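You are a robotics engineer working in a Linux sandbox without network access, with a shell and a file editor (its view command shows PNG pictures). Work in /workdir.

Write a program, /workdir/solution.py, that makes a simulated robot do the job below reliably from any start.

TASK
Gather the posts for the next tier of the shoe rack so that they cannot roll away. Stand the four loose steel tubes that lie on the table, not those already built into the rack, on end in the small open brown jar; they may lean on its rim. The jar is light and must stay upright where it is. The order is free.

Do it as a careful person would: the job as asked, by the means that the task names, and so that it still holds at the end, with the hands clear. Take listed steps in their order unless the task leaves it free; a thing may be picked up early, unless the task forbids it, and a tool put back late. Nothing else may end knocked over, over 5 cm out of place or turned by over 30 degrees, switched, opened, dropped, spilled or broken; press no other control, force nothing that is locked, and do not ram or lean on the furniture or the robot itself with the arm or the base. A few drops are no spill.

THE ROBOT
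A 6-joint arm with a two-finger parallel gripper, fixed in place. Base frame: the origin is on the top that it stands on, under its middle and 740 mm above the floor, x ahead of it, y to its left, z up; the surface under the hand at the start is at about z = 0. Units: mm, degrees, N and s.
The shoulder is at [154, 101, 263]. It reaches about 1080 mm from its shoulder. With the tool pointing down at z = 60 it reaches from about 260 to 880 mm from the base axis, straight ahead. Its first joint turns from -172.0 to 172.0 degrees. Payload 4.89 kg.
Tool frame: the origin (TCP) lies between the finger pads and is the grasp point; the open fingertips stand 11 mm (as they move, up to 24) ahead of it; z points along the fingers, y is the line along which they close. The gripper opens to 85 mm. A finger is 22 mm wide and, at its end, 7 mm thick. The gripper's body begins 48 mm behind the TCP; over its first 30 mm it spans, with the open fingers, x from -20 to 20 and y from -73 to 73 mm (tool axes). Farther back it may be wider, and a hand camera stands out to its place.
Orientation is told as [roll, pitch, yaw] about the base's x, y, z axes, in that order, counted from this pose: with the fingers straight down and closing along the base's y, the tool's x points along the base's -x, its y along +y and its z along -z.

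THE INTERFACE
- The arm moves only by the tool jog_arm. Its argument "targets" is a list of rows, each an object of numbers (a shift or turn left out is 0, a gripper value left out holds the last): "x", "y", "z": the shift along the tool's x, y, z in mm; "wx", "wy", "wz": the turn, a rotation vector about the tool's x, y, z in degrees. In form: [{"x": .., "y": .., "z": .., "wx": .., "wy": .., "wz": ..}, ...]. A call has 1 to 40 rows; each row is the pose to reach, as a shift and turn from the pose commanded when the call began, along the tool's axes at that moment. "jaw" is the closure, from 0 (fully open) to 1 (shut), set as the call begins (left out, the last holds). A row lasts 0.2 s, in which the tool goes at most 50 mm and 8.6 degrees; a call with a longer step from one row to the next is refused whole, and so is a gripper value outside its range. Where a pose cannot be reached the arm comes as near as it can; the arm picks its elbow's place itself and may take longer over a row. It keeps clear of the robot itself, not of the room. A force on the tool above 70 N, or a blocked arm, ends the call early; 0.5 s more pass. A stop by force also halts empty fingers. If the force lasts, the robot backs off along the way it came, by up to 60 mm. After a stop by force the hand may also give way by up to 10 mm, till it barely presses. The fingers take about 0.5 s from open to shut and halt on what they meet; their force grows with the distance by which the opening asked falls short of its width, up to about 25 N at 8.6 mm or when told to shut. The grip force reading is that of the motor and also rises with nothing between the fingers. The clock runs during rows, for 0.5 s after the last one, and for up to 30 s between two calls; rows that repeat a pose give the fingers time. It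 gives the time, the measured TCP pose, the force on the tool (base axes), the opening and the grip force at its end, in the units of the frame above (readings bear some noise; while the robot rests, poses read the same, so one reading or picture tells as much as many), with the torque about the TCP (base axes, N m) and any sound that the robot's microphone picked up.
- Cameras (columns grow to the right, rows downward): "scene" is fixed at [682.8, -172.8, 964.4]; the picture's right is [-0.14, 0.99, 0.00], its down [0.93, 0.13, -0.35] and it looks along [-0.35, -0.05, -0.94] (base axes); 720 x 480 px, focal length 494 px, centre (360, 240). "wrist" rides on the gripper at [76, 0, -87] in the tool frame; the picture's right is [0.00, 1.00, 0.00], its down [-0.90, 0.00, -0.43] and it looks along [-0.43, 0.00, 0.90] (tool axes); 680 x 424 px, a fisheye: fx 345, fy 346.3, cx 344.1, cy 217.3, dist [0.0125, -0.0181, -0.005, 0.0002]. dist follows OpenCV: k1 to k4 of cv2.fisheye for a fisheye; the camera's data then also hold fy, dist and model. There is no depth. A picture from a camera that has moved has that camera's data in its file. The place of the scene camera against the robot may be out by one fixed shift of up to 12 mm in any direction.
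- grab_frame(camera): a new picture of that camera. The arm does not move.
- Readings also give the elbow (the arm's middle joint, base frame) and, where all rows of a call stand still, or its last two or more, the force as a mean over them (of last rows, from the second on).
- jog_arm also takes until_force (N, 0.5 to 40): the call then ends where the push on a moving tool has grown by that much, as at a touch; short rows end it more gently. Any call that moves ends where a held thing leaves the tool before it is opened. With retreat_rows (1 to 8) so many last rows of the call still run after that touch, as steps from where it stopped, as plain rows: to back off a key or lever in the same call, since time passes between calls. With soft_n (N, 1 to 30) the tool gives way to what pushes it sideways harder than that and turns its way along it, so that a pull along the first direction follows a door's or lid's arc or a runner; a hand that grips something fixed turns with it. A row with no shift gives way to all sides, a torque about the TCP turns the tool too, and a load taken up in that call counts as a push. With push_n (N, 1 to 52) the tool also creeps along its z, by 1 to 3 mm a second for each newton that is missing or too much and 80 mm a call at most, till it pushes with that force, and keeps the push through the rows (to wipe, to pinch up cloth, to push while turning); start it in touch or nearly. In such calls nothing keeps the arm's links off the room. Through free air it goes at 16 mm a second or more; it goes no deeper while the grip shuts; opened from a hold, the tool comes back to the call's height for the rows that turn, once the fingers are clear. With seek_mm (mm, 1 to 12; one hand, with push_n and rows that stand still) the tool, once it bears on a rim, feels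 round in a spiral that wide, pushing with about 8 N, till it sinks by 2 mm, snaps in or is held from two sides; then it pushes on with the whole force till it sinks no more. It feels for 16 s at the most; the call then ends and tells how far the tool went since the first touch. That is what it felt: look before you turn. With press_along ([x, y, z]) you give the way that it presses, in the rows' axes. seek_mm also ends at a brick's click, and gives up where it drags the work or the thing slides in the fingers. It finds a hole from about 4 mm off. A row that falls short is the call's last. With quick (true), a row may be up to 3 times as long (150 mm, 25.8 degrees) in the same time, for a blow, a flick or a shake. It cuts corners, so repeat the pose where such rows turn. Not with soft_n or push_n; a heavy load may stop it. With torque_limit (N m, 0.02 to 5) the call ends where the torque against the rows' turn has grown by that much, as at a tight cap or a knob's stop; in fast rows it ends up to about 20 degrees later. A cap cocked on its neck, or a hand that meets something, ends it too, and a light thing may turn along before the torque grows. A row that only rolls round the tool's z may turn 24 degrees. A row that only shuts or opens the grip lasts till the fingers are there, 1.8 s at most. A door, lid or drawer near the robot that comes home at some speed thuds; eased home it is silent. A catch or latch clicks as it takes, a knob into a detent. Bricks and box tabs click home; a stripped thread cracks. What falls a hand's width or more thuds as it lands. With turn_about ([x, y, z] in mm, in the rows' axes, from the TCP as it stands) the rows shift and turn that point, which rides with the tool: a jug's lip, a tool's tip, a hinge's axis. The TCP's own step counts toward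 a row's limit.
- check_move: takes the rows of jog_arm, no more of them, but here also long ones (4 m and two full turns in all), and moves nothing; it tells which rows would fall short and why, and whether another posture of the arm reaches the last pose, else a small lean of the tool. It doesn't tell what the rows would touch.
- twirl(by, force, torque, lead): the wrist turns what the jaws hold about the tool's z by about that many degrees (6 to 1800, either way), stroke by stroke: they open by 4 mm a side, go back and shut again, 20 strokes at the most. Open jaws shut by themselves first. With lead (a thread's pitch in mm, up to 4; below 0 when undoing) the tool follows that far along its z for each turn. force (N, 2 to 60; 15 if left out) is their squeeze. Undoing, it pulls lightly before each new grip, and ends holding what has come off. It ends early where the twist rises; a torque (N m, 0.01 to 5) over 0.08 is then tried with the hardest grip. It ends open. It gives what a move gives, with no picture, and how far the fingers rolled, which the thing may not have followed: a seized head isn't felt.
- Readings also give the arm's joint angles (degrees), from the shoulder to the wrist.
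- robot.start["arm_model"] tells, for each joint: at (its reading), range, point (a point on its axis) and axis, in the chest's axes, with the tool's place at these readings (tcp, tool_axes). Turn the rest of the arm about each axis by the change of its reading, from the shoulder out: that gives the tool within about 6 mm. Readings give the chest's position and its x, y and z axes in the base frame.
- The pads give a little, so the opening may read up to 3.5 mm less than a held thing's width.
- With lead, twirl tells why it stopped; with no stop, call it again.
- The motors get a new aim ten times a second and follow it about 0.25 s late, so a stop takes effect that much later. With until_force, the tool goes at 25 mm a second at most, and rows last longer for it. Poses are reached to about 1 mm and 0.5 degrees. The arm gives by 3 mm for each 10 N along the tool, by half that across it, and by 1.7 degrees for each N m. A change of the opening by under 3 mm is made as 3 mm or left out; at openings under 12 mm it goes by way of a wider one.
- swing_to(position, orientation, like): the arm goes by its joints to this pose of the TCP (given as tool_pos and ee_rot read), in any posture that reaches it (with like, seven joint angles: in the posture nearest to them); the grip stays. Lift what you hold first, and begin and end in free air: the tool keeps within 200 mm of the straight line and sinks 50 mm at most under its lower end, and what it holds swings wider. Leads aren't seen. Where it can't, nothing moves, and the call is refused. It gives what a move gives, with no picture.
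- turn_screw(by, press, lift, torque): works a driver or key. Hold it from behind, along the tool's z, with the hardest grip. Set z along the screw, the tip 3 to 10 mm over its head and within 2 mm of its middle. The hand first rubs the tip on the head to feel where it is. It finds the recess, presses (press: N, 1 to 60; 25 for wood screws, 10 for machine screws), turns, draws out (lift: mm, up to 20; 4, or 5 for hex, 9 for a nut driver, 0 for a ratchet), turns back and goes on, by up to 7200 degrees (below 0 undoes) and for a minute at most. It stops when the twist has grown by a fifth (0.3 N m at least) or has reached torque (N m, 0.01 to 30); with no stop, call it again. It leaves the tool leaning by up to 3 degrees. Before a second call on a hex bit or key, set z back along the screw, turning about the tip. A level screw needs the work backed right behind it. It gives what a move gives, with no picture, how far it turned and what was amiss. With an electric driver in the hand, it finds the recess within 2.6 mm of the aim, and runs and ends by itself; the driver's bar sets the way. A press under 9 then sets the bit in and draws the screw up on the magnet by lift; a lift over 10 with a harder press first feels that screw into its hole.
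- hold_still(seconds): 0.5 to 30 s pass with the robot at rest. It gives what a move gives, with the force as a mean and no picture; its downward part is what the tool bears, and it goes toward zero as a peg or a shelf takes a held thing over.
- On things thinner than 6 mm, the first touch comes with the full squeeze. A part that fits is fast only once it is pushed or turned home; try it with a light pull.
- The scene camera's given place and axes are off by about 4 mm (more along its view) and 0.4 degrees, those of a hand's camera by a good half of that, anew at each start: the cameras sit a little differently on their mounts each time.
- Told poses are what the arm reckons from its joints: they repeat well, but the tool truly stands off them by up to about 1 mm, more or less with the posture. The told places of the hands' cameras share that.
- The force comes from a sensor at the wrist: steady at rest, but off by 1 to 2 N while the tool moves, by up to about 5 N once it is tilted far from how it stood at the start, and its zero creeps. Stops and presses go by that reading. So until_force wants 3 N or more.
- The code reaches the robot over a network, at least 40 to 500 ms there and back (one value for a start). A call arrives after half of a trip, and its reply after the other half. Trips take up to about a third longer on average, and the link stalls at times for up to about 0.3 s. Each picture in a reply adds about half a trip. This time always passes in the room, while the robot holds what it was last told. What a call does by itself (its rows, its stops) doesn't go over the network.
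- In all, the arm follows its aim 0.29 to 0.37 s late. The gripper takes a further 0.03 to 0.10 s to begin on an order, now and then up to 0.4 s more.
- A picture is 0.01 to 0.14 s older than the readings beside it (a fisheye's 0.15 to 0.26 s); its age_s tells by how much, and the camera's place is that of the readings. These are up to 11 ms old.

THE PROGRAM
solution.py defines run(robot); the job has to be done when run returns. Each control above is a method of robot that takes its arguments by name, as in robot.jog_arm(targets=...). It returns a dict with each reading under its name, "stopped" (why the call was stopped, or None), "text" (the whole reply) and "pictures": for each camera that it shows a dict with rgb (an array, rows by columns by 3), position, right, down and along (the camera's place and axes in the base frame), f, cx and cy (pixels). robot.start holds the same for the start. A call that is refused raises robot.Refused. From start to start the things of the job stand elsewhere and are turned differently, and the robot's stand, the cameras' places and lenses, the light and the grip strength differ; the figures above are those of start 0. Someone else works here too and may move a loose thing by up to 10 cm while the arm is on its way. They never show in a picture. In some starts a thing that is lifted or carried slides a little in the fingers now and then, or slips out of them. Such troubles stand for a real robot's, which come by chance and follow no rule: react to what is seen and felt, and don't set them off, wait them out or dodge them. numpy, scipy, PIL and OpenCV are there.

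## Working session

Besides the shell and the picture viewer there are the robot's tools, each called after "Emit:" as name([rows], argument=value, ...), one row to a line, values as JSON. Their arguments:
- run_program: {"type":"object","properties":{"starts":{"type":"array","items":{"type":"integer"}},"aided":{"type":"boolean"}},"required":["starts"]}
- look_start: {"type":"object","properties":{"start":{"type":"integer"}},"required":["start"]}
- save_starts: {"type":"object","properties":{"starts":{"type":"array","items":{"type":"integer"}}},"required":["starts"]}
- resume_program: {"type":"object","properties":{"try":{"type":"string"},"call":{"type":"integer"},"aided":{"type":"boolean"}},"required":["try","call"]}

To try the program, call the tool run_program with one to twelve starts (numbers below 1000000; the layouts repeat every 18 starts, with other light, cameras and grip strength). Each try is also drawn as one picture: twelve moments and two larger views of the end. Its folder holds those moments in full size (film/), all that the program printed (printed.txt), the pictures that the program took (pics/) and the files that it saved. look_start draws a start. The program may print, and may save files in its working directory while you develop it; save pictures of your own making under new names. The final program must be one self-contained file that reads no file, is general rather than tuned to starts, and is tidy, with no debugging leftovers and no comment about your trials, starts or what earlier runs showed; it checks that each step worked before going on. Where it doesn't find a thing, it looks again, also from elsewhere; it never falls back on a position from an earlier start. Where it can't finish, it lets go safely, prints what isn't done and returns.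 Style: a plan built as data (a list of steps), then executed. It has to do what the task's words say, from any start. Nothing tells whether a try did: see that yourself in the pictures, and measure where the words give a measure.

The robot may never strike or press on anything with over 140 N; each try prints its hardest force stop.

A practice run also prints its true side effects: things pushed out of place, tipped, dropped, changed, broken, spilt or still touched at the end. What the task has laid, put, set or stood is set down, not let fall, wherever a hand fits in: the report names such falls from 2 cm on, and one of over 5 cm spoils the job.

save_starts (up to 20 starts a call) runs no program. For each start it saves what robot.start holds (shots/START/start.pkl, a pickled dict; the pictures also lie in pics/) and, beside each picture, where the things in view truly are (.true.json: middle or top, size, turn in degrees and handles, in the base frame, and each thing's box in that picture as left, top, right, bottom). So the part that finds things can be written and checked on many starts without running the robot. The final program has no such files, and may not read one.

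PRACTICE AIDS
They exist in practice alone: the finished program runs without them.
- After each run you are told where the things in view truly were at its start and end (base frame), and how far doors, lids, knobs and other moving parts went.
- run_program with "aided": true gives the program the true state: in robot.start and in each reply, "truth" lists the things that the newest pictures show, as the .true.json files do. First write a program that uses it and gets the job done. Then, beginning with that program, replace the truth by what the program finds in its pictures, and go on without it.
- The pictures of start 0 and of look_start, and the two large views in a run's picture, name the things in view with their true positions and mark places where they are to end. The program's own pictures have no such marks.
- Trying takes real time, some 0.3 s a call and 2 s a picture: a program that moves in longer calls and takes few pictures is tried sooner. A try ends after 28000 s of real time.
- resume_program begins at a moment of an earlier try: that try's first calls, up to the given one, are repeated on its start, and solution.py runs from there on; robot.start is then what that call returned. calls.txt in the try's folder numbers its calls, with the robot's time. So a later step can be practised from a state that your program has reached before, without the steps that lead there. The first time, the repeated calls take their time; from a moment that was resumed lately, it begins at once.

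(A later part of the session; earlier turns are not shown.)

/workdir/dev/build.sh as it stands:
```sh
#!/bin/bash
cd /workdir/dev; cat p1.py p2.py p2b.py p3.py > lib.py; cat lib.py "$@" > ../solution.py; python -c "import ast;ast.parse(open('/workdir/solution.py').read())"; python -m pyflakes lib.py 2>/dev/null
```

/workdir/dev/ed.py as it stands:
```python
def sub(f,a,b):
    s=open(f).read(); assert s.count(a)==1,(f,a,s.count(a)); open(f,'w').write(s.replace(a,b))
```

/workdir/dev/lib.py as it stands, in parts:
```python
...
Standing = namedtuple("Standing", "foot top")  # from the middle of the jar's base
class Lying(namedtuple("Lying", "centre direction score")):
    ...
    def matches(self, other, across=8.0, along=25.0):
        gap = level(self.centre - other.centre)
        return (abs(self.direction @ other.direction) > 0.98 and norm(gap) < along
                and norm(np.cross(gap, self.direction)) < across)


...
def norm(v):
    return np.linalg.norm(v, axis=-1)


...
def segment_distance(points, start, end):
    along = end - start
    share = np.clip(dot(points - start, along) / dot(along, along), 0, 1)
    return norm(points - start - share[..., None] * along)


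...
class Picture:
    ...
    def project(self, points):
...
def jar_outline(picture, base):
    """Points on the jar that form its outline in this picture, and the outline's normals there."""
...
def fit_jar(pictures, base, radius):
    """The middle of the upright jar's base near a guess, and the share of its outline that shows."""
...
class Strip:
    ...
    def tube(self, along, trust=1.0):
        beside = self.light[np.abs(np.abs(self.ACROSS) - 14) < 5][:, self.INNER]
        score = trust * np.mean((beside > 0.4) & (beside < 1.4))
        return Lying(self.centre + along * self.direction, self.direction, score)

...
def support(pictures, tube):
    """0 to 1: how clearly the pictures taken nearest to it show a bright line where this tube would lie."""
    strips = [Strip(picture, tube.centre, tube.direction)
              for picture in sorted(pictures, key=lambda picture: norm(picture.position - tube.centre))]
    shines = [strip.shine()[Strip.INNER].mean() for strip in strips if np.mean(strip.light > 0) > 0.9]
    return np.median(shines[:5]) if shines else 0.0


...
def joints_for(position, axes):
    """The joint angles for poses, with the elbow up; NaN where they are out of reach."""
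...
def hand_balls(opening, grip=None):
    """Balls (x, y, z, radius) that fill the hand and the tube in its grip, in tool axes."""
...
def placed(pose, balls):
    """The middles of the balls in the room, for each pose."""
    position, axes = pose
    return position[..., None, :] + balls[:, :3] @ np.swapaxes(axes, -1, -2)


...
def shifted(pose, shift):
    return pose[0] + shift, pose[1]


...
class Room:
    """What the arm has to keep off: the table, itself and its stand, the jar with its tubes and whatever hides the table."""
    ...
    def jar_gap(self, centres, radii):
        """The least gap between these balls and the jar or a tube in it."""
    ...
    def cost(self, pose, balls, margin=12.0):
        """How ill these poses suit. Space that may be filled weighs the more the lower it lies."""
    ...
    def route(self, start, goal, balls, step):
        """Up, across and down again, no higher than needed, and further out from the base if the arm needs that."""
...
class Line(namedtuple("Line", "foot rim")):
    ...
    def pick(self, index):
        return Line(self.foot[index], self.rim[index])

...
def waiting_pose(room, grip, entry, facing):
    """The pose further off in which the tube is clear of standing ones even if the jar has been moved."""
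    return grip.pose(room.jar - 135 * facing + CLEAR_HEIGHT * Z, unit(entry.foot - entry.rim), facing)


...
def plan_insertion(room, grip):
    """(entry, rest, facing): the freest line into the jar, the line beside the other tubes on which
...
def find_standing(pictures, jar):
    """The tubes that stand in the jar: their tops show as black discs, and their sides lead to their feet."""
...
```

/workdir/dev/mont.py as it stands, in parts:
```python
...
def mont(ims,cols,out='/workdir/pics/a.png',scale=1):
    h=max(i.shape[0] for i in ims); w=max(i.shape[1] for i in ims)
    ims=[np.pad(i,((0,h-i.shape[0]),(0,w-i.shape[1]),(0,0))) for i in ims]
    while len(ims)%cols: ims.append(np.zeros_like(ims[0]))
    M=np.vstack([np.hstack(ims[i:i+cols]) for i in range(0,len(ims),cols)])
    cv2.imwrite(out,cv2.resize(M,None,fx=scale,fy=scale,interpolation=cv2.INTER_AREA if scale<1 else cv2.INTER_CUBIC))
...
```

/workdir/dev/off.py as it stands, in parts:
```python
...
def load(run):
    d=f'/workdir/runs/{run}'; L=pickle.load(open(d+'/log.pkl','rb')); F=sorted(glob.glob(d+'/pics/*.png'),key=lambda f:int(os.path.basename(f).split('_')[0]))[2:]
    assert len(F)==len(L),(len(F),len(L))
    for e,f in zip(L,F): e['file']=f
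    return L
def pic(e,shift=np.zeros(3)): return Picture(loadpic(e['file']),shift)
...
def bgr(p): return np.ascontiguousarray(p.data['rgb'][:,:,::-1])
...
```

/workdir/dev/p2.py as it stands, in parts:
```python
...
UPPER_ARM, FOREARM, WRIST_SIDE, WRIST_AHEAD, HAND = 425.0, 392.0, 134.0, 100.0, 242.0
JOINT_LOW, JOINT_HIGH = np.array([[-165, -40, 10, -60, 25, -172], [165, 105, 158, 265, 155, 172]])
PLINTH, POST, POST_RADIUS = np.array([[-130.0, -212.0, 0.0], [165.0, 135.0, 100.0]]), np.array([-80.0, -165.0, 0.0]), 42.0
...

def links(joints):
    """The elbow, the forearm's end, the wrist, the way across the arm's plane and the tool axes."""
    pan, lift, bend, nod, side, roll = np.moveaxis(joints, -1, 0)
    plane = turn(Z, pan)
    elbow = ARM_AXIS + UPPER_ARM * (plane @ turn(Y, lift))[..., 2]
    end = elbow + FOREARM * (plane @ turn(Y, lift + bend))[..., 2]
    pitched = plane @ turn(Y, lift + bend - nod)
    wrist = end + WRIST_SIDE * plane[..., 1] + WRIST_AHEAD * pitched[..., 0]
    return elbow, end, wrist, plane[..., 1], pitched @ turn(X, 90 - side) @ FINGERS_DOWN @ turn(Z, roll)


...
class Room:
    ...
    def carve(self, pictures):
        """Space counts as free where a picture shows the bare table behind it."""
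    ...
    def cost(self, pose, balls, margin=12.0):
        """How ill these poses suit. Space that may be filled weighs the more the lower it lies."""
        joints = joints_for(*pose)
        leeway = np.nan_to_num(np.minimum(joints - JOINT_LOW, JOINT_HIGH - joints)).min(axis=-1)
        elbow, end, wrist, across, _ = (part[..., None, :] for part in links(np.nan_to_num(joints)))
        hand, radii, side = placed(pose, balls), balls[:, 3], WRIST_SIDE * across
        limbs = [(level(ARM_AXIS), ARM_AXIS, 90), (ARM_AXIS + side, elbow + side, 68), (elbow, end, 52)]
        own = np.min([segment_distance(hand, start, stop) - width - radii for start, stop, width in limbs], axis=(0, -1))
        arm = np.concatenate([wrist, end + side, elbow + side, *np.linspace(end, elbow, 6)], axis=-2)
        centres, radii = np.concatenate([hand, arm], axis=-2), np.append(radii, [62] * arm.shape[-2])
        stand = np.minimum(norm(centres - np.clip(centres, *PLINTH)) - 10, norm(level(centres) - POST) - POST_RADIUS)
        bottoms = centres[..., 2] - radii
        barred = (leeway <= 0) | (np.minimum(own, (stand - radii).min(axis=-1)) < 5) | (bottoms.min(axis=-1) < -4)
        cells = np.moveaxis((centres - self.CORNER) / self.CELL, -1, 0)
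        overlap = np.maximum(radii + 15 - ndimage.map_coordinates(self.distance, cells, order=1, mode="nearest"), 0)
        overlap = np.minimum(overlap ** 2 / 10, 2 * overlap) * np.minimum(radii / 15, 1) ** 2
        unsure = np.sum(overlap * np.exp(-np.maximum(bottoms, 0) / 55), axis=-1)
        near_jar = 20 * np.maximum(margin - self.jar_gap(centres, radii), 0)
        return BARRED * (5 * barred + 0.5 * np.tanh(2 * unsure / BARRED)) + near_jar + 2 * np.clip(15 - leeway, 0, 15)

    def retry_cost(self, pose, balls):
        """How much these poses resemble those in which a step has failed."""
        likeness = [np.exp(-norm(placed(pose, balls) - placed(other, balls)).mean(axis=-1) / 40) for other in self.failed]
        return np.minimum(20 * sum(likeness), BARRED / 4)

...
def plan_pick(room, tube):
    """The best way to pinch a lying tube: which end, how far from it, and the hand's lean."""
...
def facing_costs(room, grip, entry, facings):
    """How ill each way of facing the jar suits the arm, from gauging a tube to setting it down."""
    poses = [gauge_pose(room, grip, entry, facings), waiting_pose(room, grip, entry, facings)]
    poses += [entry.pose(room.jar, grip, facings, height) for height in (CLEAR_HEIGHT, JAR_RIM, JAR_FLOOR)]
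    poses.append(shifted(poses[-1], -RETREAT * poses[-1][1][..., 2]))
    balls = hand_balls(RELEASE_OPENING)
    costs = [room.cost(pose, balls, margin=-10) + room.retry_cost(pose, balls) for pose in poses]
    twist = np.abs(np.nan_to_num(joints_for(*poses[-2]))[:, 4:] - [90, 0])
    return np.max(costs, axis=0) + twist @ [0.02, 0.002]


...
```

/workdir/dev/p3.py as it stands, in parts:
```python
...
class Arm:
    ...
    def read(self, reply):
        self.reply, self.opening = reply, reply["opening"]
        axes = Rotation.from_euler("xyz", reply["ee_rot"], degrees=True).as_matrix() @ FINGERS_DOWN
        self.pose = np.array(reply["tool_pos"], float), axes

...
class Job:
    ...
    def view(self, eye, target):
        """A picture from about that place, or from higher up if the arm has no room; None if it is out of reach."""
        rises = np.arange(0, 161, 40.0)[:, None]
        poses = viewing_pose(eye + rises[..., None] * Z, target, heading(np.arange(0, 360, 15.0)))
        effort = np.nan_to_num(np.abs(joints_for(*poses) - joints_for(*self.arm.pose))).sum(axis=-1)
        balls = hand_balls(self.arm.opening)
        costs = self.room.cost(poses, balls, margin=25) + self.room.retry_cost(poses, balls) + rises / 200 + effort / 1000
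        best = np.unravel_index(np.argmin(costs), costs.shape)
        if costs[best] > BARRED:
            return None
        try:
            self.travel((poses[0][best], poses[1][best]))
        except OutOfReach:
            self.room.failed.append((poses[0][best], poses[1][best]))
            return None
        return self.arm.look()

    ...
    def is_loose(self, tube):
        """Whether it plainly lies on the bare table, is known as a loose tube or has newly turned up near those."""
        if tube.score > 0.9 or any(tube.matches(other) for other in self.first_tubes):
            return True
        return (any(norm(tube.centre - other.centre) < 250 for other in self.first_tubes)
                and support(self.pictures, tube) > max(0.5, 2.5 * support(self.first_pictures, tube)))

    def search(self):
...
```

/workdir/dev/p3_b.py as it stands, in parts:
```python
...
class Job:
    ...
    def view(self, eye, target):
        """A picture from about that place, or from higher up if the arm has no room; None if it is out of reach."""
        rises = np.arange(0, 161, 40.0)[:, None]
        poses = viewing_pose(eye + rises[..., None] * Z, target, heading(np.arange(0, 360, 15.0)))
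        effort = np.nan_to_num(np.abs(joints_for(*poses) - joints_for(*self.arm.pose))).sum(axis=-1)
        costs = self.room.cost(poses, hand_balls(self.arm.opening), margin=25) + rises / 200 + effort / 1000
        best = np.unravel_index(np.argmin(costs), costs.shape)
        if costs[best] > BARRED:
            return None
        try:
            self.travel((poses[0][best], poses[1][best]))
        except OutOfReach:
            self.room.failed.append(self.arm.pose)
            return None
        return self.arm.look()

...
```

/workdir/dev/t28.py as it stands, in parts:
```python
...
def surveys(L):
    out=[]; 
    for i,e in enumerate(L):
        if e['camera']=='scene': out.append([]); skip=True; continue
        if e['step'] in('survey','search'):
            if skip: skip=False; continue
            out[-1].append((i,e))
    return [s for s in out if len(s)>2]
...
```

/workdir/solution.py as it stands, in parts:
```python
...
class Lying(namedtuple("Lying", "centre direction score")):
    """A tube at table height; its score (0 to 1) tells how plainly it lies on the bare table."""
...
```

```bash
cd /workdir/dev; cat > t37.py <<'E'
from off import *
from t28 import surveys
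L=load('017_start132'); 
s0=json.load(open('/workdir/runs/017_start132/pics/000_wrist.json')) if os.path.exists('/workdir/runs/017_start132/pics/000_wrist.json') else None
print(L[0]['pose'],joints_for(*L[0]['pose']))
I=[e for e in L if e['step']=='inspect' and e['n']==4]; C=[e for e in L if e['step']=='count' and e['time']>800]
room=Room(); room.distance=np.full(Room.SHAPE,500.); room.jar=I[-1]['jar']; room.standing=[Standing(*t) for t in I[-1]['standing']]
print(I[-1]['pose'][0],joints_for(*I[-1]['pose']),room.cost(L[0]['pose'],hand_balls(85),-10),room.cost(I[-1]['pose'],hand_balls(85),-10))
ims=[]
for E in (I,C):
    PS=[pic(e,e['shift']) for e in E]; jar=fit_jar(PS,E[0]['jar'],12.)[0]; T=find_standing(PS,jar); print(E[0]['shift'],jar,[t.top for t in T])
    for p in PS:
        im=bgr(p).copy(); c=p.project(jar+130*Z).astype(int)
        for t in T: cv2.circle(im,tuple(p.project(jar+t.top).astype(int).tolist()),2,(0,0,255),-1)
        im=np.pad(im,((100,100),(100,100),(0,0))); ims.append(cv2.resize(im[c[1]+20:c[1]+180,c[0]+20:c[0]+180],None,fx=1.6,fy=1.6,interpolation=cv2.INTER_CUBIC))
mont(ims,6)
E
python t37.py
```

```text
(array([127.4,  56.1, 353. ]), array([[-0.8, -0.4, -0.4],
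       [-0.2,  0.8, -0.5],
       [ 0.5, -0.3, -0.8]])) [ 13.2 -41.2 129.4  56.2 113.   -0.9]
[524.   82.1 230.2] [  6.3   6.5 122.  132.5 115.2 -99.4] 1030.0 0.0
[ 2.  -0.6 -0.2] [532.3  50.5   0. ] [array([-16.2,  37.2, 153.2]), array([ -3. ,  31.5, 159.9]), array([  6.2,  27.5, 160.4]), array([ -1.8,  21. , 160.2])]
[ 1.7 -0.1 -0.4] [532.6  49.1   0. ] [array([-16. ,  37.8, 154.2]), array([ -3. ,  31.8, 161.4]), array([  6.8,  28.2, 160.2])]
```

View /workdir/pics/a.png

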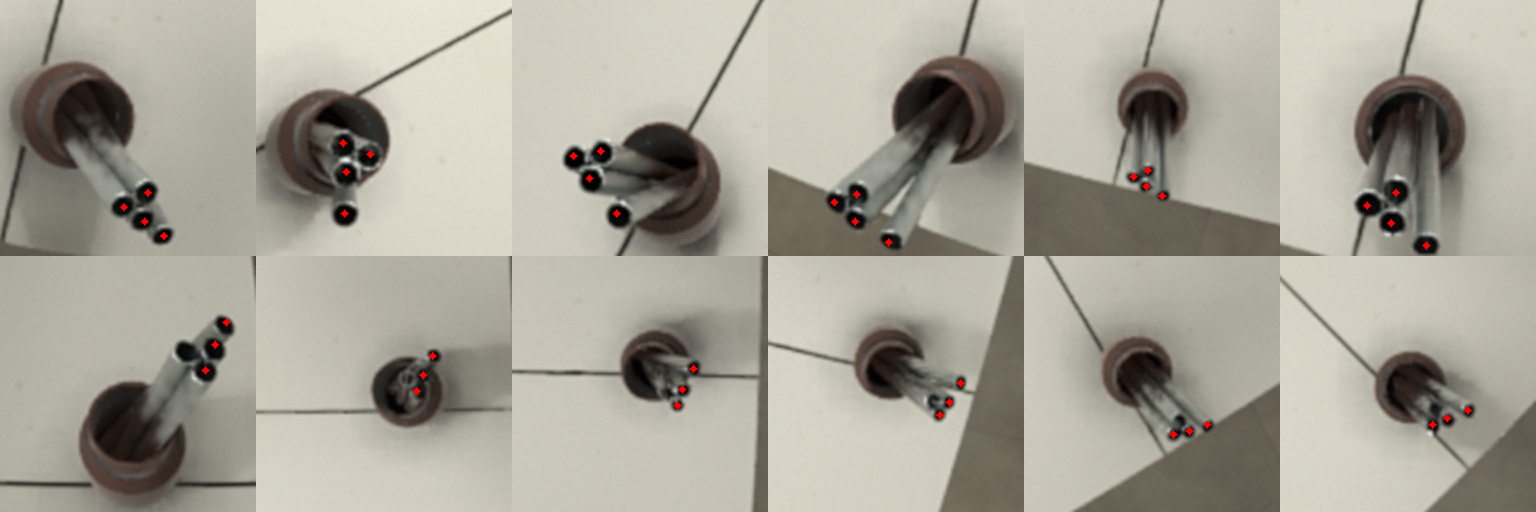

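```bash
cd /workdir/dev; python - <<'E'
from ed import sub
sub('p2.py','[[-165, -40, 10,','[[-165, -70, 10,')
sub('p2.py','''        leeway = np.nan_to_num(np.minimum(joints - JOINT_LOW, JOINT_HIGH - joints)).min(axis=-1)
''','')
sub('p2.py','barred = (leeway <= 0) | (','barred = (leeway(joints) <= 0) | (')
sub('p2.py',''' + near_jar + 2 * np.clip(15 - leeway, 0, 15)
''',''' + near_jar
''')
sub('p2.py','''def links(joints):''','''def leeway(joints):
    """How far the joint that is nearest to one of its ends is from it."""
    return np.nan_to_num(np.minimum(joints - JOINT_LOW, JOINT_HIGH - joints)).min(axis=-1)


def links(joints):''')
sub('p2.py','''    costs = [room.cost(pose, balls, margin=-10) + room.retry_cost(pose, balls) for pose in poses]
''','''    costs = [room.cost(pose, balls, margin=-10) + room.retry_cost(pose, balls)
             + 2 * np.clip(15 - leeway(joints_for(*pose)), 0, 15) for pose in poses]
''')
sub('p3.py','''        balls = hand_balls(self.arm.opening)
        costs = self.room.cost(poses, balls, margin=25) + self.room.retry_cost(poses, balls) + rises / 200 + effort / 1000
''','''        costs = self.room.cost(poses, hand_balls(self.arm.opening), margin=25) + rises / 200 + effort / 1000
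''')
sub('p3.py','''        effort = np.nan_to_num(np.abs(joints_for(*poses) - joints_for(*self.arm.pose))).sum(axis=-1)
''','''        joints = np.nan_to_num(joints_for(*poses))
        leaning_back = np.maximum(-10 - joints[..., 1], 0)
        effort = np.abs(joints - np.nan_to_num(joints_for(*self.arm.pose))).sum(axis=-1) + 6 * leaning_back
''')
sub('p3.py','''            self.room.failed.append((poses[0][best], poses[1][best]))
''','')
E
./build.sh; cat > t38.py <<'E'
from off import *
from t28 import surveys
import importlib.util,types
old=types.ModuleType('old'); exec(open('/workdir/runs/013_start112/solution.py').read().split('# ---- dev logging')[0],old.__dict__)
for run in ('017_start132','017_start134','017_start136','017_start140','017_start137'):
    L=load(run); s=surveys(L)[0]; nxt=next(e for e in L if e['step']=='approach')
    room=Room(); room.jar=nxt['jar']; room.lying=[Lying(*t) for t in nxt['lying']]; room.carve([pic(e,nxt['shift']) for i,e in s])
    o=old.Room(); o.__dict__.update(room.__dict__)
    f=lambda p:'%d:%d/%d'%(p.cost,p.grip.lean,p.grip.reach)
    print(run,[(f(old.plan_pick(o,t)),f(plan_pick(room,t))) for t in room.lying], 'home',room.cost(L[0]['pose'],hand_balls(85)).round())
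E
python t38.py; cat > t39.py <<'E'
from off import *
from t28 import surveys
L=load('017_start140'); ims=[]
A=[e for e in L if e['step']=='approach' and e['time']>500]
print([(round(e['time']),[t[0][:2].round() for t in e['lying']]) for e in A])
S=[e for e in L if e['camera']=='scene' and e['time']>400]
mont([cv2.imread(e['file']) for e in [S[0],A[0],S[2],A[2]]],2,scale=.9)
E
python t39.py
```

```text
017_start132 [('56:25/110', '56:25/110'), ('0:45/118', '0:45/118'), ('49:45/131', '49:45/131'), ('97:45/118', '97:45/118')] home 0.0
017_start134 [('2:45/118', '2:45/118'), ('98:45/118', '98:45/118'), ('44:25/110', '44:25/110'), ('0:45/118', '0:45/118')] home 0.0
017_start136 [('95:45/118', '95:45/118'), ('4:35/116', '4:35/116'), ('0:45/118', '0:45/118'), ('11:45/131', '11:45/131')] home 0.0
017_start140 [('90:45/131', '90:45/131'), ('0:45/118', '0:45/118'), ('58:45/131', '58:45/131'), ('7:25/110', '7:25/110')] home 0.0
017_start137 [('0:45/118', '0:45/118'), ('76:35/116', '76:35/116'), ('4:35/116', '4:35/116'), ('11:45/131', '11:45/131')] home 0.0
[(548, [array([243., 763.]), array([257., 485.])]), (630, [array([242., 763.]), array([-276.,  624.])]), (806, [array([284., 456.])]), (953, [array([285., 456.])])]
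```

View /workdir/pics/a.png

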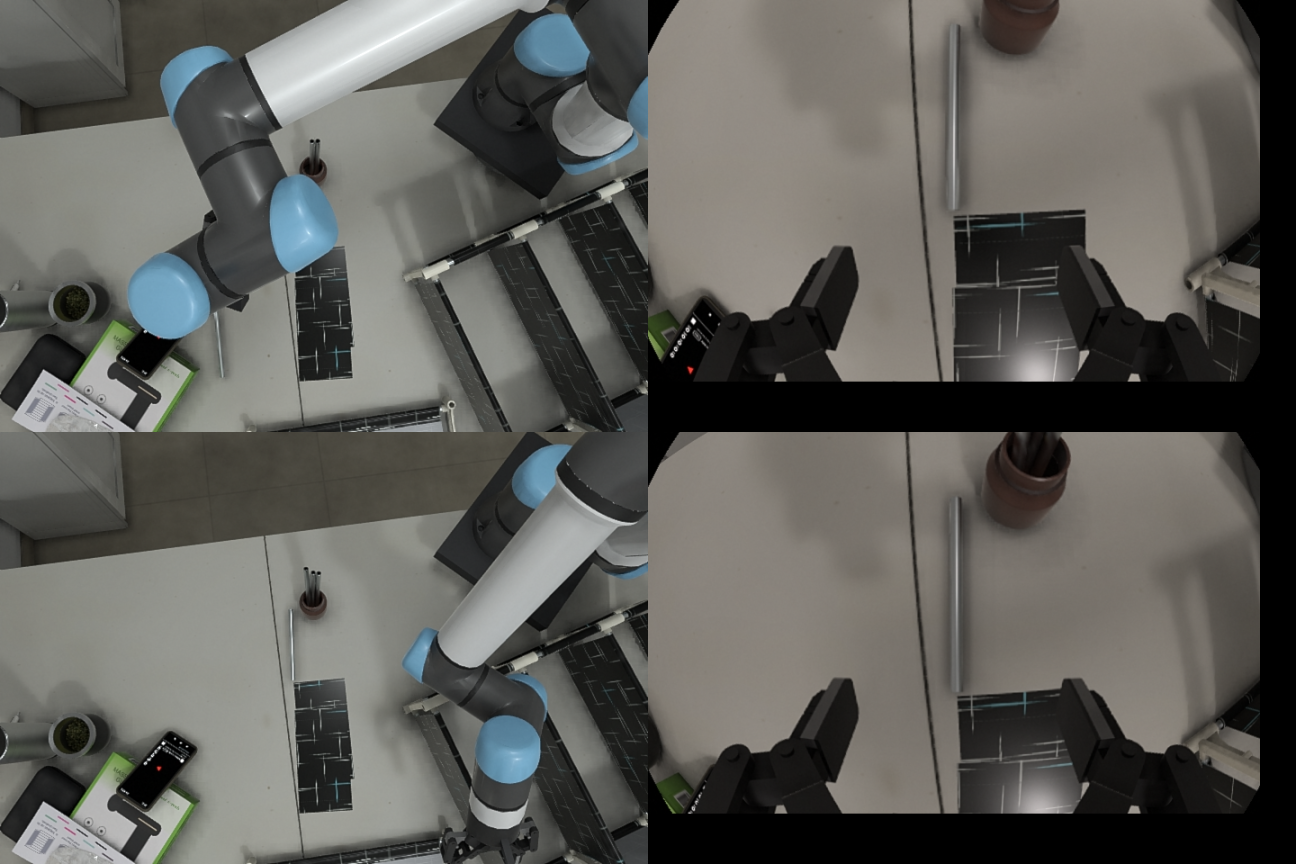

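```bash
cd /workdir/dev; python - <<'E'
from ed import sub
sub('p3.py','''        """Whether it plainly lies on the bare table, is known as a loose tube or has newly turned up near those."""
        if tube.score > 0.9 or any(tube.matches(other) for other in self.first_tubes):
            return True
        return (any(norm(tube.centre - other.centre) < 250 for other in self.first_tubes)
                and support(self.pictures, tube) > max(0.5, 2.5 * support(self.first_pictures, tube)))
''','''        """Tell a loose tube from rack parts and seams. At first it has to lie plainly on the bare table;
        later it has to be a known one or show two signs of having been moved or lost."""
        plain = tube.score > 0.9
        if not self.first_tubes:
            return plain
        near = any(segment_distance(tube.centre, other.centre, self.room.jar) < 250 for other in self.first_tubes)
        new = support(self.pictures, tube) > max(0.5, 2.5 * support(self.first_pictures, tube))
        return sum([plain, near, new]) >= 2 or any(tube.matches(other) for other in self.first_tubes)
''')
E
./build.sh log.py inj2.py
```

```text
(no output)
```

Emit:
run_program(starts=[138,139,141,145])

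```text
start 138: the program ran to its end; ended at 1320 s after 583 calls; force stops 0; side effects: tube was dropped, not set down; tube was dropped, not set down; tube was dropped, not set down; tube was dropped, not set down; picture: runs/018_start138/film.png
truly, at the start (base frame, mm): loose steel tube middle [537.0, -15.0, 5.0], turned -45.0 degrees; brown jar middle [383.0, -211.0, 40.0], turned 58.0 degrees; loose steel tube middle [579.0, -57.0, 5.0], turned -45.0 degrees; loose steel tube middle [622.0, -99.0, 5.0], turned -45.0 degrees; loose steel tube middle [551.0, -297.0, 5.0], turned -45.0 degrees; rack shelf middle [360.0, 326.0, 110.0], turned -119.0 degrees; flat side panel middle [470.0, 62.0, 1.0], its own corners [[353.0, 32.0, 1.0], [427.0, -51.0, 1.0], [588.0, 91.0, 0.0], [514.0, 175.0, 0.0]], 100% lying open; inner tier steel tube middle [187.0, 190.0, 211.0], turned -119.0 degrees; flat side panel middle [421.0, 24.0, 0.0], its own corners [[305.0, -10.0, 0.0], [383.0, -91.0, 0.0], [538.0, 59.0, 0.0], [460.0, 139.0, 0.0]], 100% lying open; panel sleeve middle [184.0, 192.0, 211.0], turned -119.0 degrees; rack shelf middle [647.0, 284.0, 23.0], turned -45.0 degrees; inner tier side panel middle [184.0, 192.0, 110.0], its own corners [[135.0, 219.0, 18.0], [233.0, 165.0, 18.0], [233.0, 165.0, 202.0], [135.0, 219.0, 202.0]], 5% lying open; inner tier steel tube middle [187.0, 190.0, 8.0], turned -119.0 degrees; panel sleeve middle [184.0, 192.0, 8.0], turned -119.0 degrees; rack shelf middle [209.0, 409.0, 110.0], turned -119.0 degrees; phone middle [684.0, -193.0, 50.0], turned -84.0 degrees
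truly, at the end (base frame, mm): loose steel tube middle [369.0, -211.0, 83.0], turned 170.0 degrees; brown jar middle [383.0, -211.0, 40.0], turned 58.0 degrees; loose steel tube middle [381.0, -225.0, 83.0], turned 109.0 degrees; loose steel tube middle [391.0, -223.0, 82.0], turned -24.0 degrees; loose steel tube middle [372.0, -220.0, 83.0], turned -78.0 degrees; rack shelf middle [360.0, 326.0, 110.0], turned -119.0 degrees; flat side panel middle [470.0, 62.0, 1.0], its own corners [[353.0, 32.0, 1.0], [427.0, -51.0, 1.0], [588.0, 91.0, 0.0], [514.0, 175.0, 0.0]], 100% lying open; inner tier steel tube middle [187.0, 190.0, 211.0], turned -119.0 degrees; flat side panel middle [421.0, 24.0, 0.0], its own corners [[305.0, -10.0, 0.0], [383.0, -91.0, 0.0], [538.0, 59.0, 0.0], [460.0, 139.0, 0.0]], 100% lying open; panel sleeve middle [184.0, 192.0, 211.0], turned -119.0 degrees; rack shelf middle [647.0, 284.0, 23.0], turned -45.0 degrees; inner tier side panel middle [184.0, 192.0, 110.0], its own corners [[135.0, 219.0, 18.0], [233.0, 165.0, 18.0], [233.0, 165.0, 202.0], [135.0, 219.0, 202.0]], 5% lying open; inner tier steel tube middle [187.0, 190.0, 8.0], turned -119.0 degrees; panel sleeve middle [184.0, 192.0, 8.0], turned -119.0 degrees; rack shelf middle [209.0, 409.0, 110.0], turned -119.0 degrees; phone middle [684.0, -193.0, 50.0], turned -84.0 degrees
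truly, parts that move: carton lid turns from 0 (shut) to 170 (open) degrees: -0 at the start, -0 to -0 on the way, -0 at the end; drill chuck turns from 0 (shut) to 360 (open) degrees: -0 at the start, -0 to -0 on the way, -0 at the end; clutch ring turns from -80 (shut) to 80 (open) degrees: -0 at the start, -0 to -0 on the way, -0 at the end; gear switch slides from 0 (shut) to 10 (open) mm: 0 at the start, 0 to 0 on the way, 0 at the end; drill trigger slides from 0 (shut) to 7 (open) mm: -0 at the start, -0 to -0 on the way, -0 at the end; battery catch turns from 0 (shut) to 14 (open) degrees: -0 at the start, -0 to -0 on the way, -0 at the end
9p st0 618,-99 533,-14 576,-57 548,-296
DROP [ 541 -225  130] c5 g35/116 X carry t=108 Setback: injected drop.
9p st0 576,-56 618,-99 533,-14 513,-238
DROP [ 499 -144  248] c8 g25/110 X carry t=224 Setback: injected drop.
7p st0 534,-16 576,-58 527,-66 618,-101
c30 g45/106 >47/106 gap14.0 z3.6 j0 [9]
DROP [ 542 -122  163] c2 g35/116 X carry t=423 Setback: injected drop.
10p st1 619,-99 534,-14 474,-156
DROP [ 474 -167  227] c0 g45/118 X carry t=533 Setback: injected drop.
8p st1 533,-15 455,-173 619,-100
c2 g35/116 >33/112 gap5.8 z6.8 j1 [9, 8]
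DROP [510 -28 173] c88 g35/116 X carry t=738 Setback: injected drop.
8p st2 620,-102 518,-34?
DROP [467 -52 181] c6 g35/116 X carry t=837 Setback: injected drop.
8p st2 619,-99 473,-64
c4 g35/116 >34/115 gap6.1 z5.0 j0 [9, 8, 8]
DROP [574 -96 164] c10 g45/131 X carry t=1040 Setback: injected drop.
8p st3 567,-108
DROP [ 573 -105  194] c2 g35/116 X carry t=1144 Setback: injected drop.
8p st3 548,-108
c3 g35/116 >35/116 gap4.9 z3.6 j1 [14, 10, 12, 7]
Done: 4 tubes stand in the jar.

start 139: the program ran to its end; ended at 1417 s after 629 calls; force stops 0; side effects: tube was dropped, not set down; tube was dropped, not set down; tube was dropped, not set down; picture: runs/018_start139/film.png
truly, at the start (base frame, mm): loose steel tube middle [537.0, -15.0, 5.0], turned -45.0 degrees; brown jar middle [390.0, -178.0, 40.0], turned 117.0 degrees; loose steel tube middle [579.0, -57.0, 5.0], turned -45.0 degrees; loose steel tube middle [622.0, -100.0, 5.0], turned -45.0 degrees; loose steel tube middle [551.0, -298.0, 5.0], turned -45.0 degrees
truly, at the end (base frame, mm): loose steel tube middle [381.0, -188.0, 78.0], turned 81.0 degrees; brown jar middle [389.0, -178.0, 40.0], turned 118.0 degrees; loose steel tube middle [401.0, -186.0, 83.0], turned -144.0 degrees; loose steel tube middle [403.0, -176.0, 82.0], turned 128.0 degrees; loose steel tube middle [391.0, -192.0, 82.0], turned 152.0 degrees
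truly, parts that move: carton lid turns from 0 (shut) to 170 (open) degrees: -0 at the start, -0 to -0 on the way, -0 at the end; drill chuck turns from 0 (shut) to 360 (open) degrees: -0 at the start, -0 to -0 on the way, -0 at the end; clutch ring turns from -80 (shut) to 80 (open) degrees: -0 at the start, -0 to -0 on the way, -0 at the end; gear switch slides from 0 (shut) to 10 (open) mm: 0 at the start, 0 to 0 on the way, 0 at the end; drill trigger slides from 0 (shut) to 7 (open) mm: -0 at the start, -0 to -0 on the way, -0 at the end
8p st0 536,-17 551,-299 621,-102 579,-59
DROP [ 499 -125  190] c4 g35/116 X carry t=102 Setback: injected drop.
8p st0 534,-14 577,-56 457,-207 619,-99
DROP [ 446 -138  274] c2 g35/116 X carry t=206 Setback: injected drop.
7p st0 577,-56 620,-99 534,-14 453,-150
c6 g25/110 >24/110 gap14.0 z4.7 j2 [8]
DROP [ 521 -178  248] c90 g35/116 X carry t=405 Setback: injected drop.
8p st1 577,-57 620,-98 467,-262
c0 g45/118 X carry t=497 Setback: the arm finds no way there.
DROP [ 469 -266  138] Setback: injected drop.
8p st1 622,-101 473,-257 578,-59
c5 g35/116 >35/116 gap5.4 z2.8 j2 [10, 24]
DROP [470 -31 207] c2 g35/116 X carry t=713 Setback: injected drop.
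6p st2 620,-98 412,-72?
DROP [401 -68 201] c98 g35/116 X carry t=805 Setback: injected drop.
8p st2 402,-77 619,-103
c38 g45/131 >45/131 gap3.5 z2.5 j3 [11, 11, 24]
DROP [572 -82 252] c22 g45/131 X carry t=1016 Setback: injected drop.
8p st3 536,-102
DROP [458 -61 233] c5 g35/116 X carry t=1116 Setback: injected drop.
7p st3 472,-80
c7 g35/116 >34/116 gap-0.5 X insert t=1232 Setback: the tube met something on its way in.
8p st3 472,-84
c7 g35/116 >34/116 gap-0.4 z4.1 j2 [11, 12, 10, 24]
Done: 4 tubes stand in the jar.

start 141: the program ran to its end; ended at 1390 s after 618 calls; force stops 0; side effects: tube was dropped, not set down; tube was dropped, not set down; tube was dropped, not set down; picture: runs/018_start141/film.png
truly, at the start (base frame, mm): loose steel tube middle [537.0, -15.0, 5.0], turned -45.0 degrees; brown jar middle [440.0, -445.0, 40.0], turned 13.0 degrees; loose steel tube middle [579.0, -57.0, 5.0], turned -45.0 degrees; loose steel tube middle [622.0, -100.0, 5.0], turned -45.0 degrees; loose steel tube middle [551.0, -298.0, 5.0], turned -45.0 degrees; flat side panel middle [470.0, 62.0, 1.0], its own corners [[353.0, 32.0, 1.0], [427.0, -52.0, 1.0], [588.0, 91.0, 0.0], [514.0, 175.0, 0.0]], 100% lying open; flat side panel middle [421.0, 24.0, 0.0], its own corners [[305.0, -10.0, 0.0], [383.0, -91.0, 0.0], [538.0, 58.0, 0.0], [460.0, 139.0, 0.0]], 100% lying open; phone middle [684.0, -193.0, 50.0], turned -85.0 degrees; carton lid middle [793.0, -180.0, 55.0], turned to -0.0 degrees (shut 0.0, open 170.0); inner tier steel tube middle [187.0, 190.0, 211.0], turned -119.0 degrees; panel sleeve middle [184.0, 192.0, 211.0], turned -119.0 degrees
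truly, at the end (base frame, mm): loose steel tube middle [446.0, -448.0, 82.0], turned -168.0 degrees; brown jar middle [439.0, -445.0, 40.0], turned 14.0 degrees; loose steel tube middle [445.0, -458.0, 82.0], turned -45.0 degrees; loose steel tube middle [427.0, -452.0, 82.0], turned -118.0 degrees; loose steel tube middle [435.0, -459.0, 83.0], turned 61.0 degrees; flat side panel middle [470.0, 62.0, 1.0], its own corners [[353.0, 32.0, 1.0], [427.0, -52.0, 1.0], [588.0, 91.0, 0.0], [514.0, 175.0, 0.0]], 100% lying open; flat side panel middle [421.0, 24.0, 0.0], its own corners [[305.0, -10.0, 0.0], [383.0, -91.0, 0.0], [538.0, 58.0, 0.0], [460.0, 139.0, 0.0]], 100% lying open; phone middle [684.0, -193.0, 50.0], turned -85.0 degrees; carton lid middle [793.0, -180.0, 55.0], turned to -0.0 degrees (shut 0.0, open 170.0); inner tier steel tube middle [187.0, 190.0, 211.0], turned -119.0 degrees; panel sleeve middle [184.0, 192.0, 211.0], turned -119.0 degrees; rack shelf middle [360.0, 326.0, 110.0], turned -119.0 degrees
truly, parts that move: carton lid turns from 0 (shut) to 170 (open) degrees: -0 at the start, -0 to -0 on the way, -0 at the end; drill chuck turns from 0 (shut) to 360 (open) degrees: -0 at the start, -0 to -0 on the way, -0 at the end; clutch ring turns from -80 (shut) to 80 (open) degrees: -0 at the start, -0 to -0 on the way, -0 at the end; gear switch slides from 0 (shut) to 10 (open) mm: 0 at the start, 0 to 0 on the way, 0 at the end; drill trigger slides from 0 (shut) to 7 (open) mm: -0 at the start, -0 to -0 on the way, -0 at the end; battery catch turns from 0 (shut) to 14 (open) degrees: -0 at the start, -0 to -0 on the way, -0 at the end
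10p st0 621,-98 579,-56 536,-14 550,-296
DROP [ 483 -320  195] c6 g25/110 X carry t=108 Setback: injected drop.
9p st0 623,-98 578,-354 579,-55 537,-13
DROP [ 547 -341  137] c6 g25/110 X carry t=222 Setback: injected drop.
10p st0 620,-99 536,-14 578,-57 508,-365
c5 g35/116 >34/118 gap14.0 z3.7 j1 [9]
DROP [ 454 -298  211] c0 g45/118 X carry t=435 Setback: injected drop.
18p st1 578,-57 535,-15 419,-387
DROP [ 563 -432  247] c0 g45/118 X carry t=603 Setback: injected drop.
11p st1 536,-16 579,-58 452,-397
c20 g35/116 >35/116 gap5.6 z3.5 j2 [8, 11]
DROP [ 540 -324  189] c0 g45/118 X carry t=830 Setback: injected drop.
6p st2 536,-14 512,-408
DROP [ 513 -410  250] c1 g45/118 X carry t=922 Setback: injected drop.
6p st2 537,-15 501,-443
c2 g35/116 >35/118 gap6.1 z3.1 j1 [11, 10, 9]
DROP [533 -41 114] c87 g25/110 X carry t=1112 Setback: injected drop.
10p st3 539,-37
DROP [ 437 -305  228] c27 g35/116 X carry t=1228 Setback: injected drop.
6p st3 489,-389
c3 g45/118 >45/118 gap4.2 z3.3 j1 [11, 10, 12, 12]
Done: 4 tubes stand in the jar.

start 145: the program ran to its end; ended at 1978 s after 766 calls; force stops 0; side effects: tube was dropped, not set down; tube was dropped, not set down; tube was dropped, not set down; picture: runs/018_start145/film.png
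truly, at the start (base frame, mm): loose steel tube middle [390.0, 319.0, 5.0], turned 0.0 degrees; brown jar middle [420.0, 46.0, 40.0], turned 70.0 degrees; loose steel tube middle [450.0, 319.0, 5.0], turned 0.0 degrees; loose steel tube middle [510.0, 319.0, 5.0], turned 0.0 degrees; loose steel tube middle [600.0, 129.0, 5.0], turned 0.0 degrees; rack shelf middle [257.0, 609.0, 23.0], turned 0.0 degrees; rack shelf middle [24.0, 436.0, 110.0], turned -74.0 degrees; flat side panel middle [289.0, 326.0, 1.0], its own corners [[227.0, 222.0, 1.0], [338.0, 215.0, 1.0], [351.0, 430.0, 0.0], [240.0, 437.0, 0.0]], 100% lying open; flat side panel middle [281.0, 265.0, 0.0], its own corners [[223.0, 158.0, 0.0], [335.0, 157.0, 0.0], [339.0, 371.0, 0.0], [227.0, 373.0, 0.0]], 100% lying open; inner tier steel tube middle [-2.0, 217.0, 211.0], turned -74.0 degrees; panel sleeve middle [-6.0, 216.0, 211.0], turned -74.0 degrees
truly, at the end (base frame, mm): loose steel tube middle [413.0, 35.0, 78.0], turned 91.0 degrees; brown jar middle [420.0, 46.0, 40.0], turned 70.0 degrees; loose steel tube middle [432.0, 38.0, 83.0], turned 173.0 degrees; loose steel tube middle [420.0, 42.0, 81.0], turned -146.0 degrees; loose steel tube middle [423.0, 32.0, 82.0], turned -28.0 degrees; rack shelf middle [257.0, 609.0, 23.0], turned 0.0 degrees; rack shelf middle [24.0, 436.0, 110.0], turned -74.0 degrees; flat side panel middle [289.0, 326.0, 1.0], its own corners [[227.0, 222.0, 1.0], [338.0, 215.0, 1.0], [351.0, 430.0, 0.0], [240.0, 437.0, 0.0]], 100% lying open; flat side panel middle [281.0, 265.0, 0.0], its own corners [[223.0, 158.0, 0.0], [335.0, 157.0, 0.0], [339.0, 371.0, 0.0], [227.0, 373.0, 0.0]], 100% lying open; inner tier steel tube middle [-2.0, 217.0, 211.0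], turned -74.0 degrees; panel sleeve middle [-6.0, 216.0, 211.0], turned -74.0 degrees
truly, parts that move: carton lid turns from 0 (shut) to 170 (open) degrees: -0 at the start, -0 to -0 on the way, -0 at the end; drill chuck turns from 0 (shut) to 360 (open) degrees: -0 at the start, -0 to -0 on the way, -0 at the end; clutch ring turns from -80 (shut) to 80 (open) degrees: -0 at the start, -0 to -0 on the way, -0 at the end; gear switch slides from 0 (shut) to 10 (open) mm: 0 at the start, 0 to 0 on the way, 0 at the end; battery catch turns from 0 (shut) to 14 (open) degrees: -0 at the start, -0 to -0 on the way, -0 at the end; drill trigger slides from 0 (shut) to 7 (open) mm: -0 at the start, -0 to -0 on the way, -0 at the end
8p st0 508,317 448,318 387,317 598,128
DROP [486 162 253] c4 g35/116 X carry t=116 Setback: injected drop.
19p st0 389,317 448,317 508,318 354,538?
DROP [387 246 204] c81 g35/116 X carry t=313 Setback: injected drop.
12p st0 466,243 449,320 510,323? 359,538?
c18 g25/110 X carry t=456 Setback: the jar does not stand where it was seen.
18p st0 448,320 508,321 464,243 465,232
c54 g25/110 X carry t=676 Setback: the jar does not stand where it was seen.
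7p st0 451,320 465,245 406,87 510,318?
c2 g35/116 >34/114 gap14.0 z3.9 j1 [9]
DROP [512 139 239] c28 g25/110 X carry t=937 Setback: injected drop.
7p st1 451,316 509,317 397,186
DROP [437 168 229] c0 g45/118 X carry t=1047 Setback: injected drop.
8p st1 451,318 509,318 431,158
c64 g25/110 >26/111 gap5.2 z3.2 j1 [12, 23]
DROP [514 210 149] c0 g45/118 X carry t=1279 Setback: injected drop.
7p st2 508,318 487,146
DROP [371 161 251] c6 g35/116 X carry t=1394 Setback: injected drop.
7p st2 508,318 358,110
 X approach t=1471 Setback: the tube does not lie where it was seen.
7p st2 510,318 359,69?
c7 g25/110 >25/108 gap3.4 z3.9 j1 [10, 13, 23]
DROP [496 306 152] c15 g45/131 X carry t=1693 Setback: injected drop.
6p st3 497,292
DROP [374 215 146] c2 g35/116 X carry t=1798 Setback: injected drop.
7p st3 378,139
c99 g35/116 >35/116 gap0.3 z4.6 j1 [17, 12, 10, 22]
Done: 4 tubes stand in the jar.
```

```bash
cd /workdir/dev; cat > t40.py <<'E'
from off import *
ims=[]
for run in ('018_start145','017_start132','017_start134','018_start139'):
    for e in load(run):
        if e['step']=='carry' and e['grip'][1]<30:
            p=pic(e,e['shift']); j,sh=fit_jar([p],e['jar'],110.); im=bgr(p).copy()
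            for q in p.project(jar_outline(p,j)[0]): cv2.circle(im,tuple(q.astype(int).tolist()),1,(0,0,255),-1)
            cv2.putText(im,f"{run[9:]} {e['time']:.0f} shown {sh:.2f}",(150,400),0,.8,(0,255,255),2); ims.append(im)
mont(ims[:9],3,scale=.7)
E
python t40.py
```

```text
(no output)
```

View /workdir/pics/a.png

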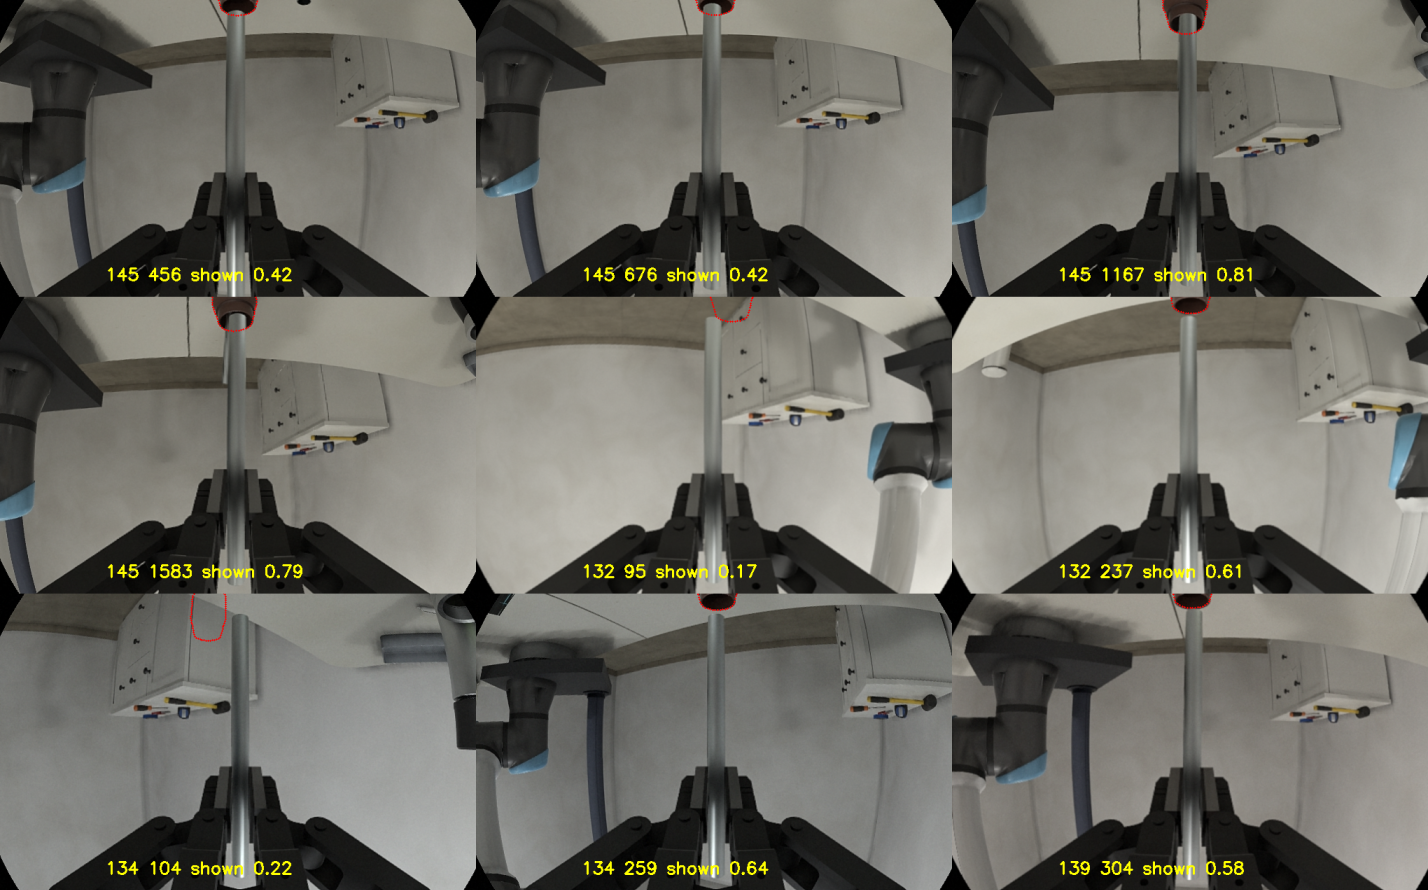

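```bash
cd /workdir/dev; cat > t41.py <<'E'
from off import *
from t28 import surveys
S={}
for d in sorted(glob.glob('/workdir/runs/01[134578]_*')):
    run=os.path.basename(d)
    for e in load(run):
        if e['step'] in('gauge','insert') or e['step']=='carry' and run[:3] in('011','013','018'):
            p=pic(e,e['shift']); j,sh=fit_jar([p],e['jar'],8.); S.setdefault((e['step'],int(round((e['grip'][1]-5)/10)*10+5)),[]).append(sh)
for k in sorted(S): print(k,len(S[k]),np.sort(S[k])[:6].round(2).tolist())
L=load('018_start139'); e=[e for e in L if e['step']=='approach' and 450<e['time']<497][0]
s=[s for s in surveys(L) if s[0][1]['time']<450][-1]
room=Room(); room.jar=e['jar']; room.standing=[Standing(*t) for t in e['standing']]; room.lying=[Lying(*t) for t in e['lying']]; room.carve([pic(x,e['shift']) for i,x in s])
t=min(room.lying,key=lambda t:norm(t.centre-[467,-262,5])); pick=plan_pick(room,t); g=pick.grip
entry,rest,facing=plan_insertion(room,g); goal=waiting_pose(room,g,entry,facing); start=shifted(pick.pose,40*Z)
print(start[0],joints_for(*start),goal[0],joints_for(*goal),facing)
for b in (hand_balls(10,g),hand_balls(10),hand_balls(16)): print(room.cost(start,b,-10),room.cost(goal,b,-10))
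E
python t41.py
```

```text
('carry', 25) 13 [0.42, 0.42, 0.58, 0.61, 0.61, 0.69]
('carry', 35) 35 [0.82, 0.84, 0.84, 0.84, 0.85, 0.85]
('carry', 45) 35 [0.64, 0.78, 0.78, 0.82, 0.82, 0.83]
('gauge', 25) 21 [0.78, 0.8, 0.82, 0.82, 0.82, 0.82]
('gauge', 35) 62 [0.76, 0.77, 0.79, 0.82, 0.83, 0.84]
('gauge', 45) 85 [0.75, 0.75, 0.76, 0.76, 0.76, 0.76]
('insert', 25) 12 [0.68, 0.69, 0.71, 0.73, 0.73, 0.73]
('insert', 35) 33 [0.58, 0.62, 0.64, 0.7, 0.72, 0.72]
('insert', 45) 39 [0.65, 0.69, 0.69, 0.69, 0.71, 0.72]
[ 491.7 -221.5   65.3] [-22.9  35.8 120.3 148.5 134.5 -79.3] [ 522.2 -140.   306.5] [-22.1  18.9  88.1  75.7 111.7 142.8] [-0.9 -0.3  0. ]
0.0 0.0
0.0 0.0
0.0 0.0
```

```bash
cd /workdir/dev; cat > t42.py <<'E'
from off import *
from t28 import surveys
L=load('018_start139'); e=[e for e in L if e['step']=='approach' and 450<e['time']<497][0]
s=[s for s in surveys(L) if s[0][1]['time']<450][-1]
room=Room(); room.jar=e['jar']; room.standing=[Standing(*t) for t in e['standing']]; room.lying=[Lying(*t) for t in e['lying']]; room.carve([pic(x,e['shift']) for i,x in s])
t=min(room.lying,key=lambda t:norm(t.centre-[467,-262,5])); pick=plan_pick(room,t); g=pick.grip
print(e['pose'][0],pick.hover[0],room.jar,room.standing,t)
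start=shifted(pick.pose,40*Z); b=hand_balls(9,g)
for h in range(0,300,20): print(h,room.cost(shifted(start,h*Z),b,-10).round(),room.jar_gap(placed(shifted(start,h*Z),b),b[:,3]).round(),end=' | ')
entry,rest,facing=plan_insertion(room,g); goal=waiting_pose(room,g,entry,facing)
print(room.route(start,goal,b,26)[0][:,2].max())
E
python t42.py; grep -n "49[0-9]\.\|50[0-9]\." ../runs/018_start139/calls.txt | head -12
```

```text
[ 507.1 -196.   135.2] [ 507.  -195.6  135.3] [ 389.5 -179.7    0. ] [Standing(foot=array([-3.5,  0.7,  4. ]), top=array([-20.8, -17.2, 160.4]))] Lying(centre=array([ 467.3, -263. ,    5. ]), direction=array([0.5, 0.9, 0. ]), score=1.0)
0 0.0 44.0 | 20 0.0 54.0 | 40 0.0 64.0 | 60 0.0 72.0 | 80 0.0 81.0 | 100 0.0 93.0 | 120 0.0 104.0 | 140 0.0 109.0 | 160 0.0 114.0 | 180 0.0 123.0 | 200 0.0 133.0 | 220 0.0 146.0 | 240 0.0 160.0 | 260 0.0 175.0 | 280 0.0 191.0 | 306.51616550739834
222:222 491.0 s jog_arm
223:223 492.6 s jog_arm
224:224 494.6 s jog_arm
225:225 496.9 s jog_arm
226:226 499.1 s hold_still
227:227 501.2 s jog_arm
228:228 503.2 s jog_arm
229:229 505.2 s jog_arm
230:230 506.8 s hold_still
231:231 509.2 s jog_arm
232:232 509.4 s grab_frame
233:233 509.7 s grab_frame
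```

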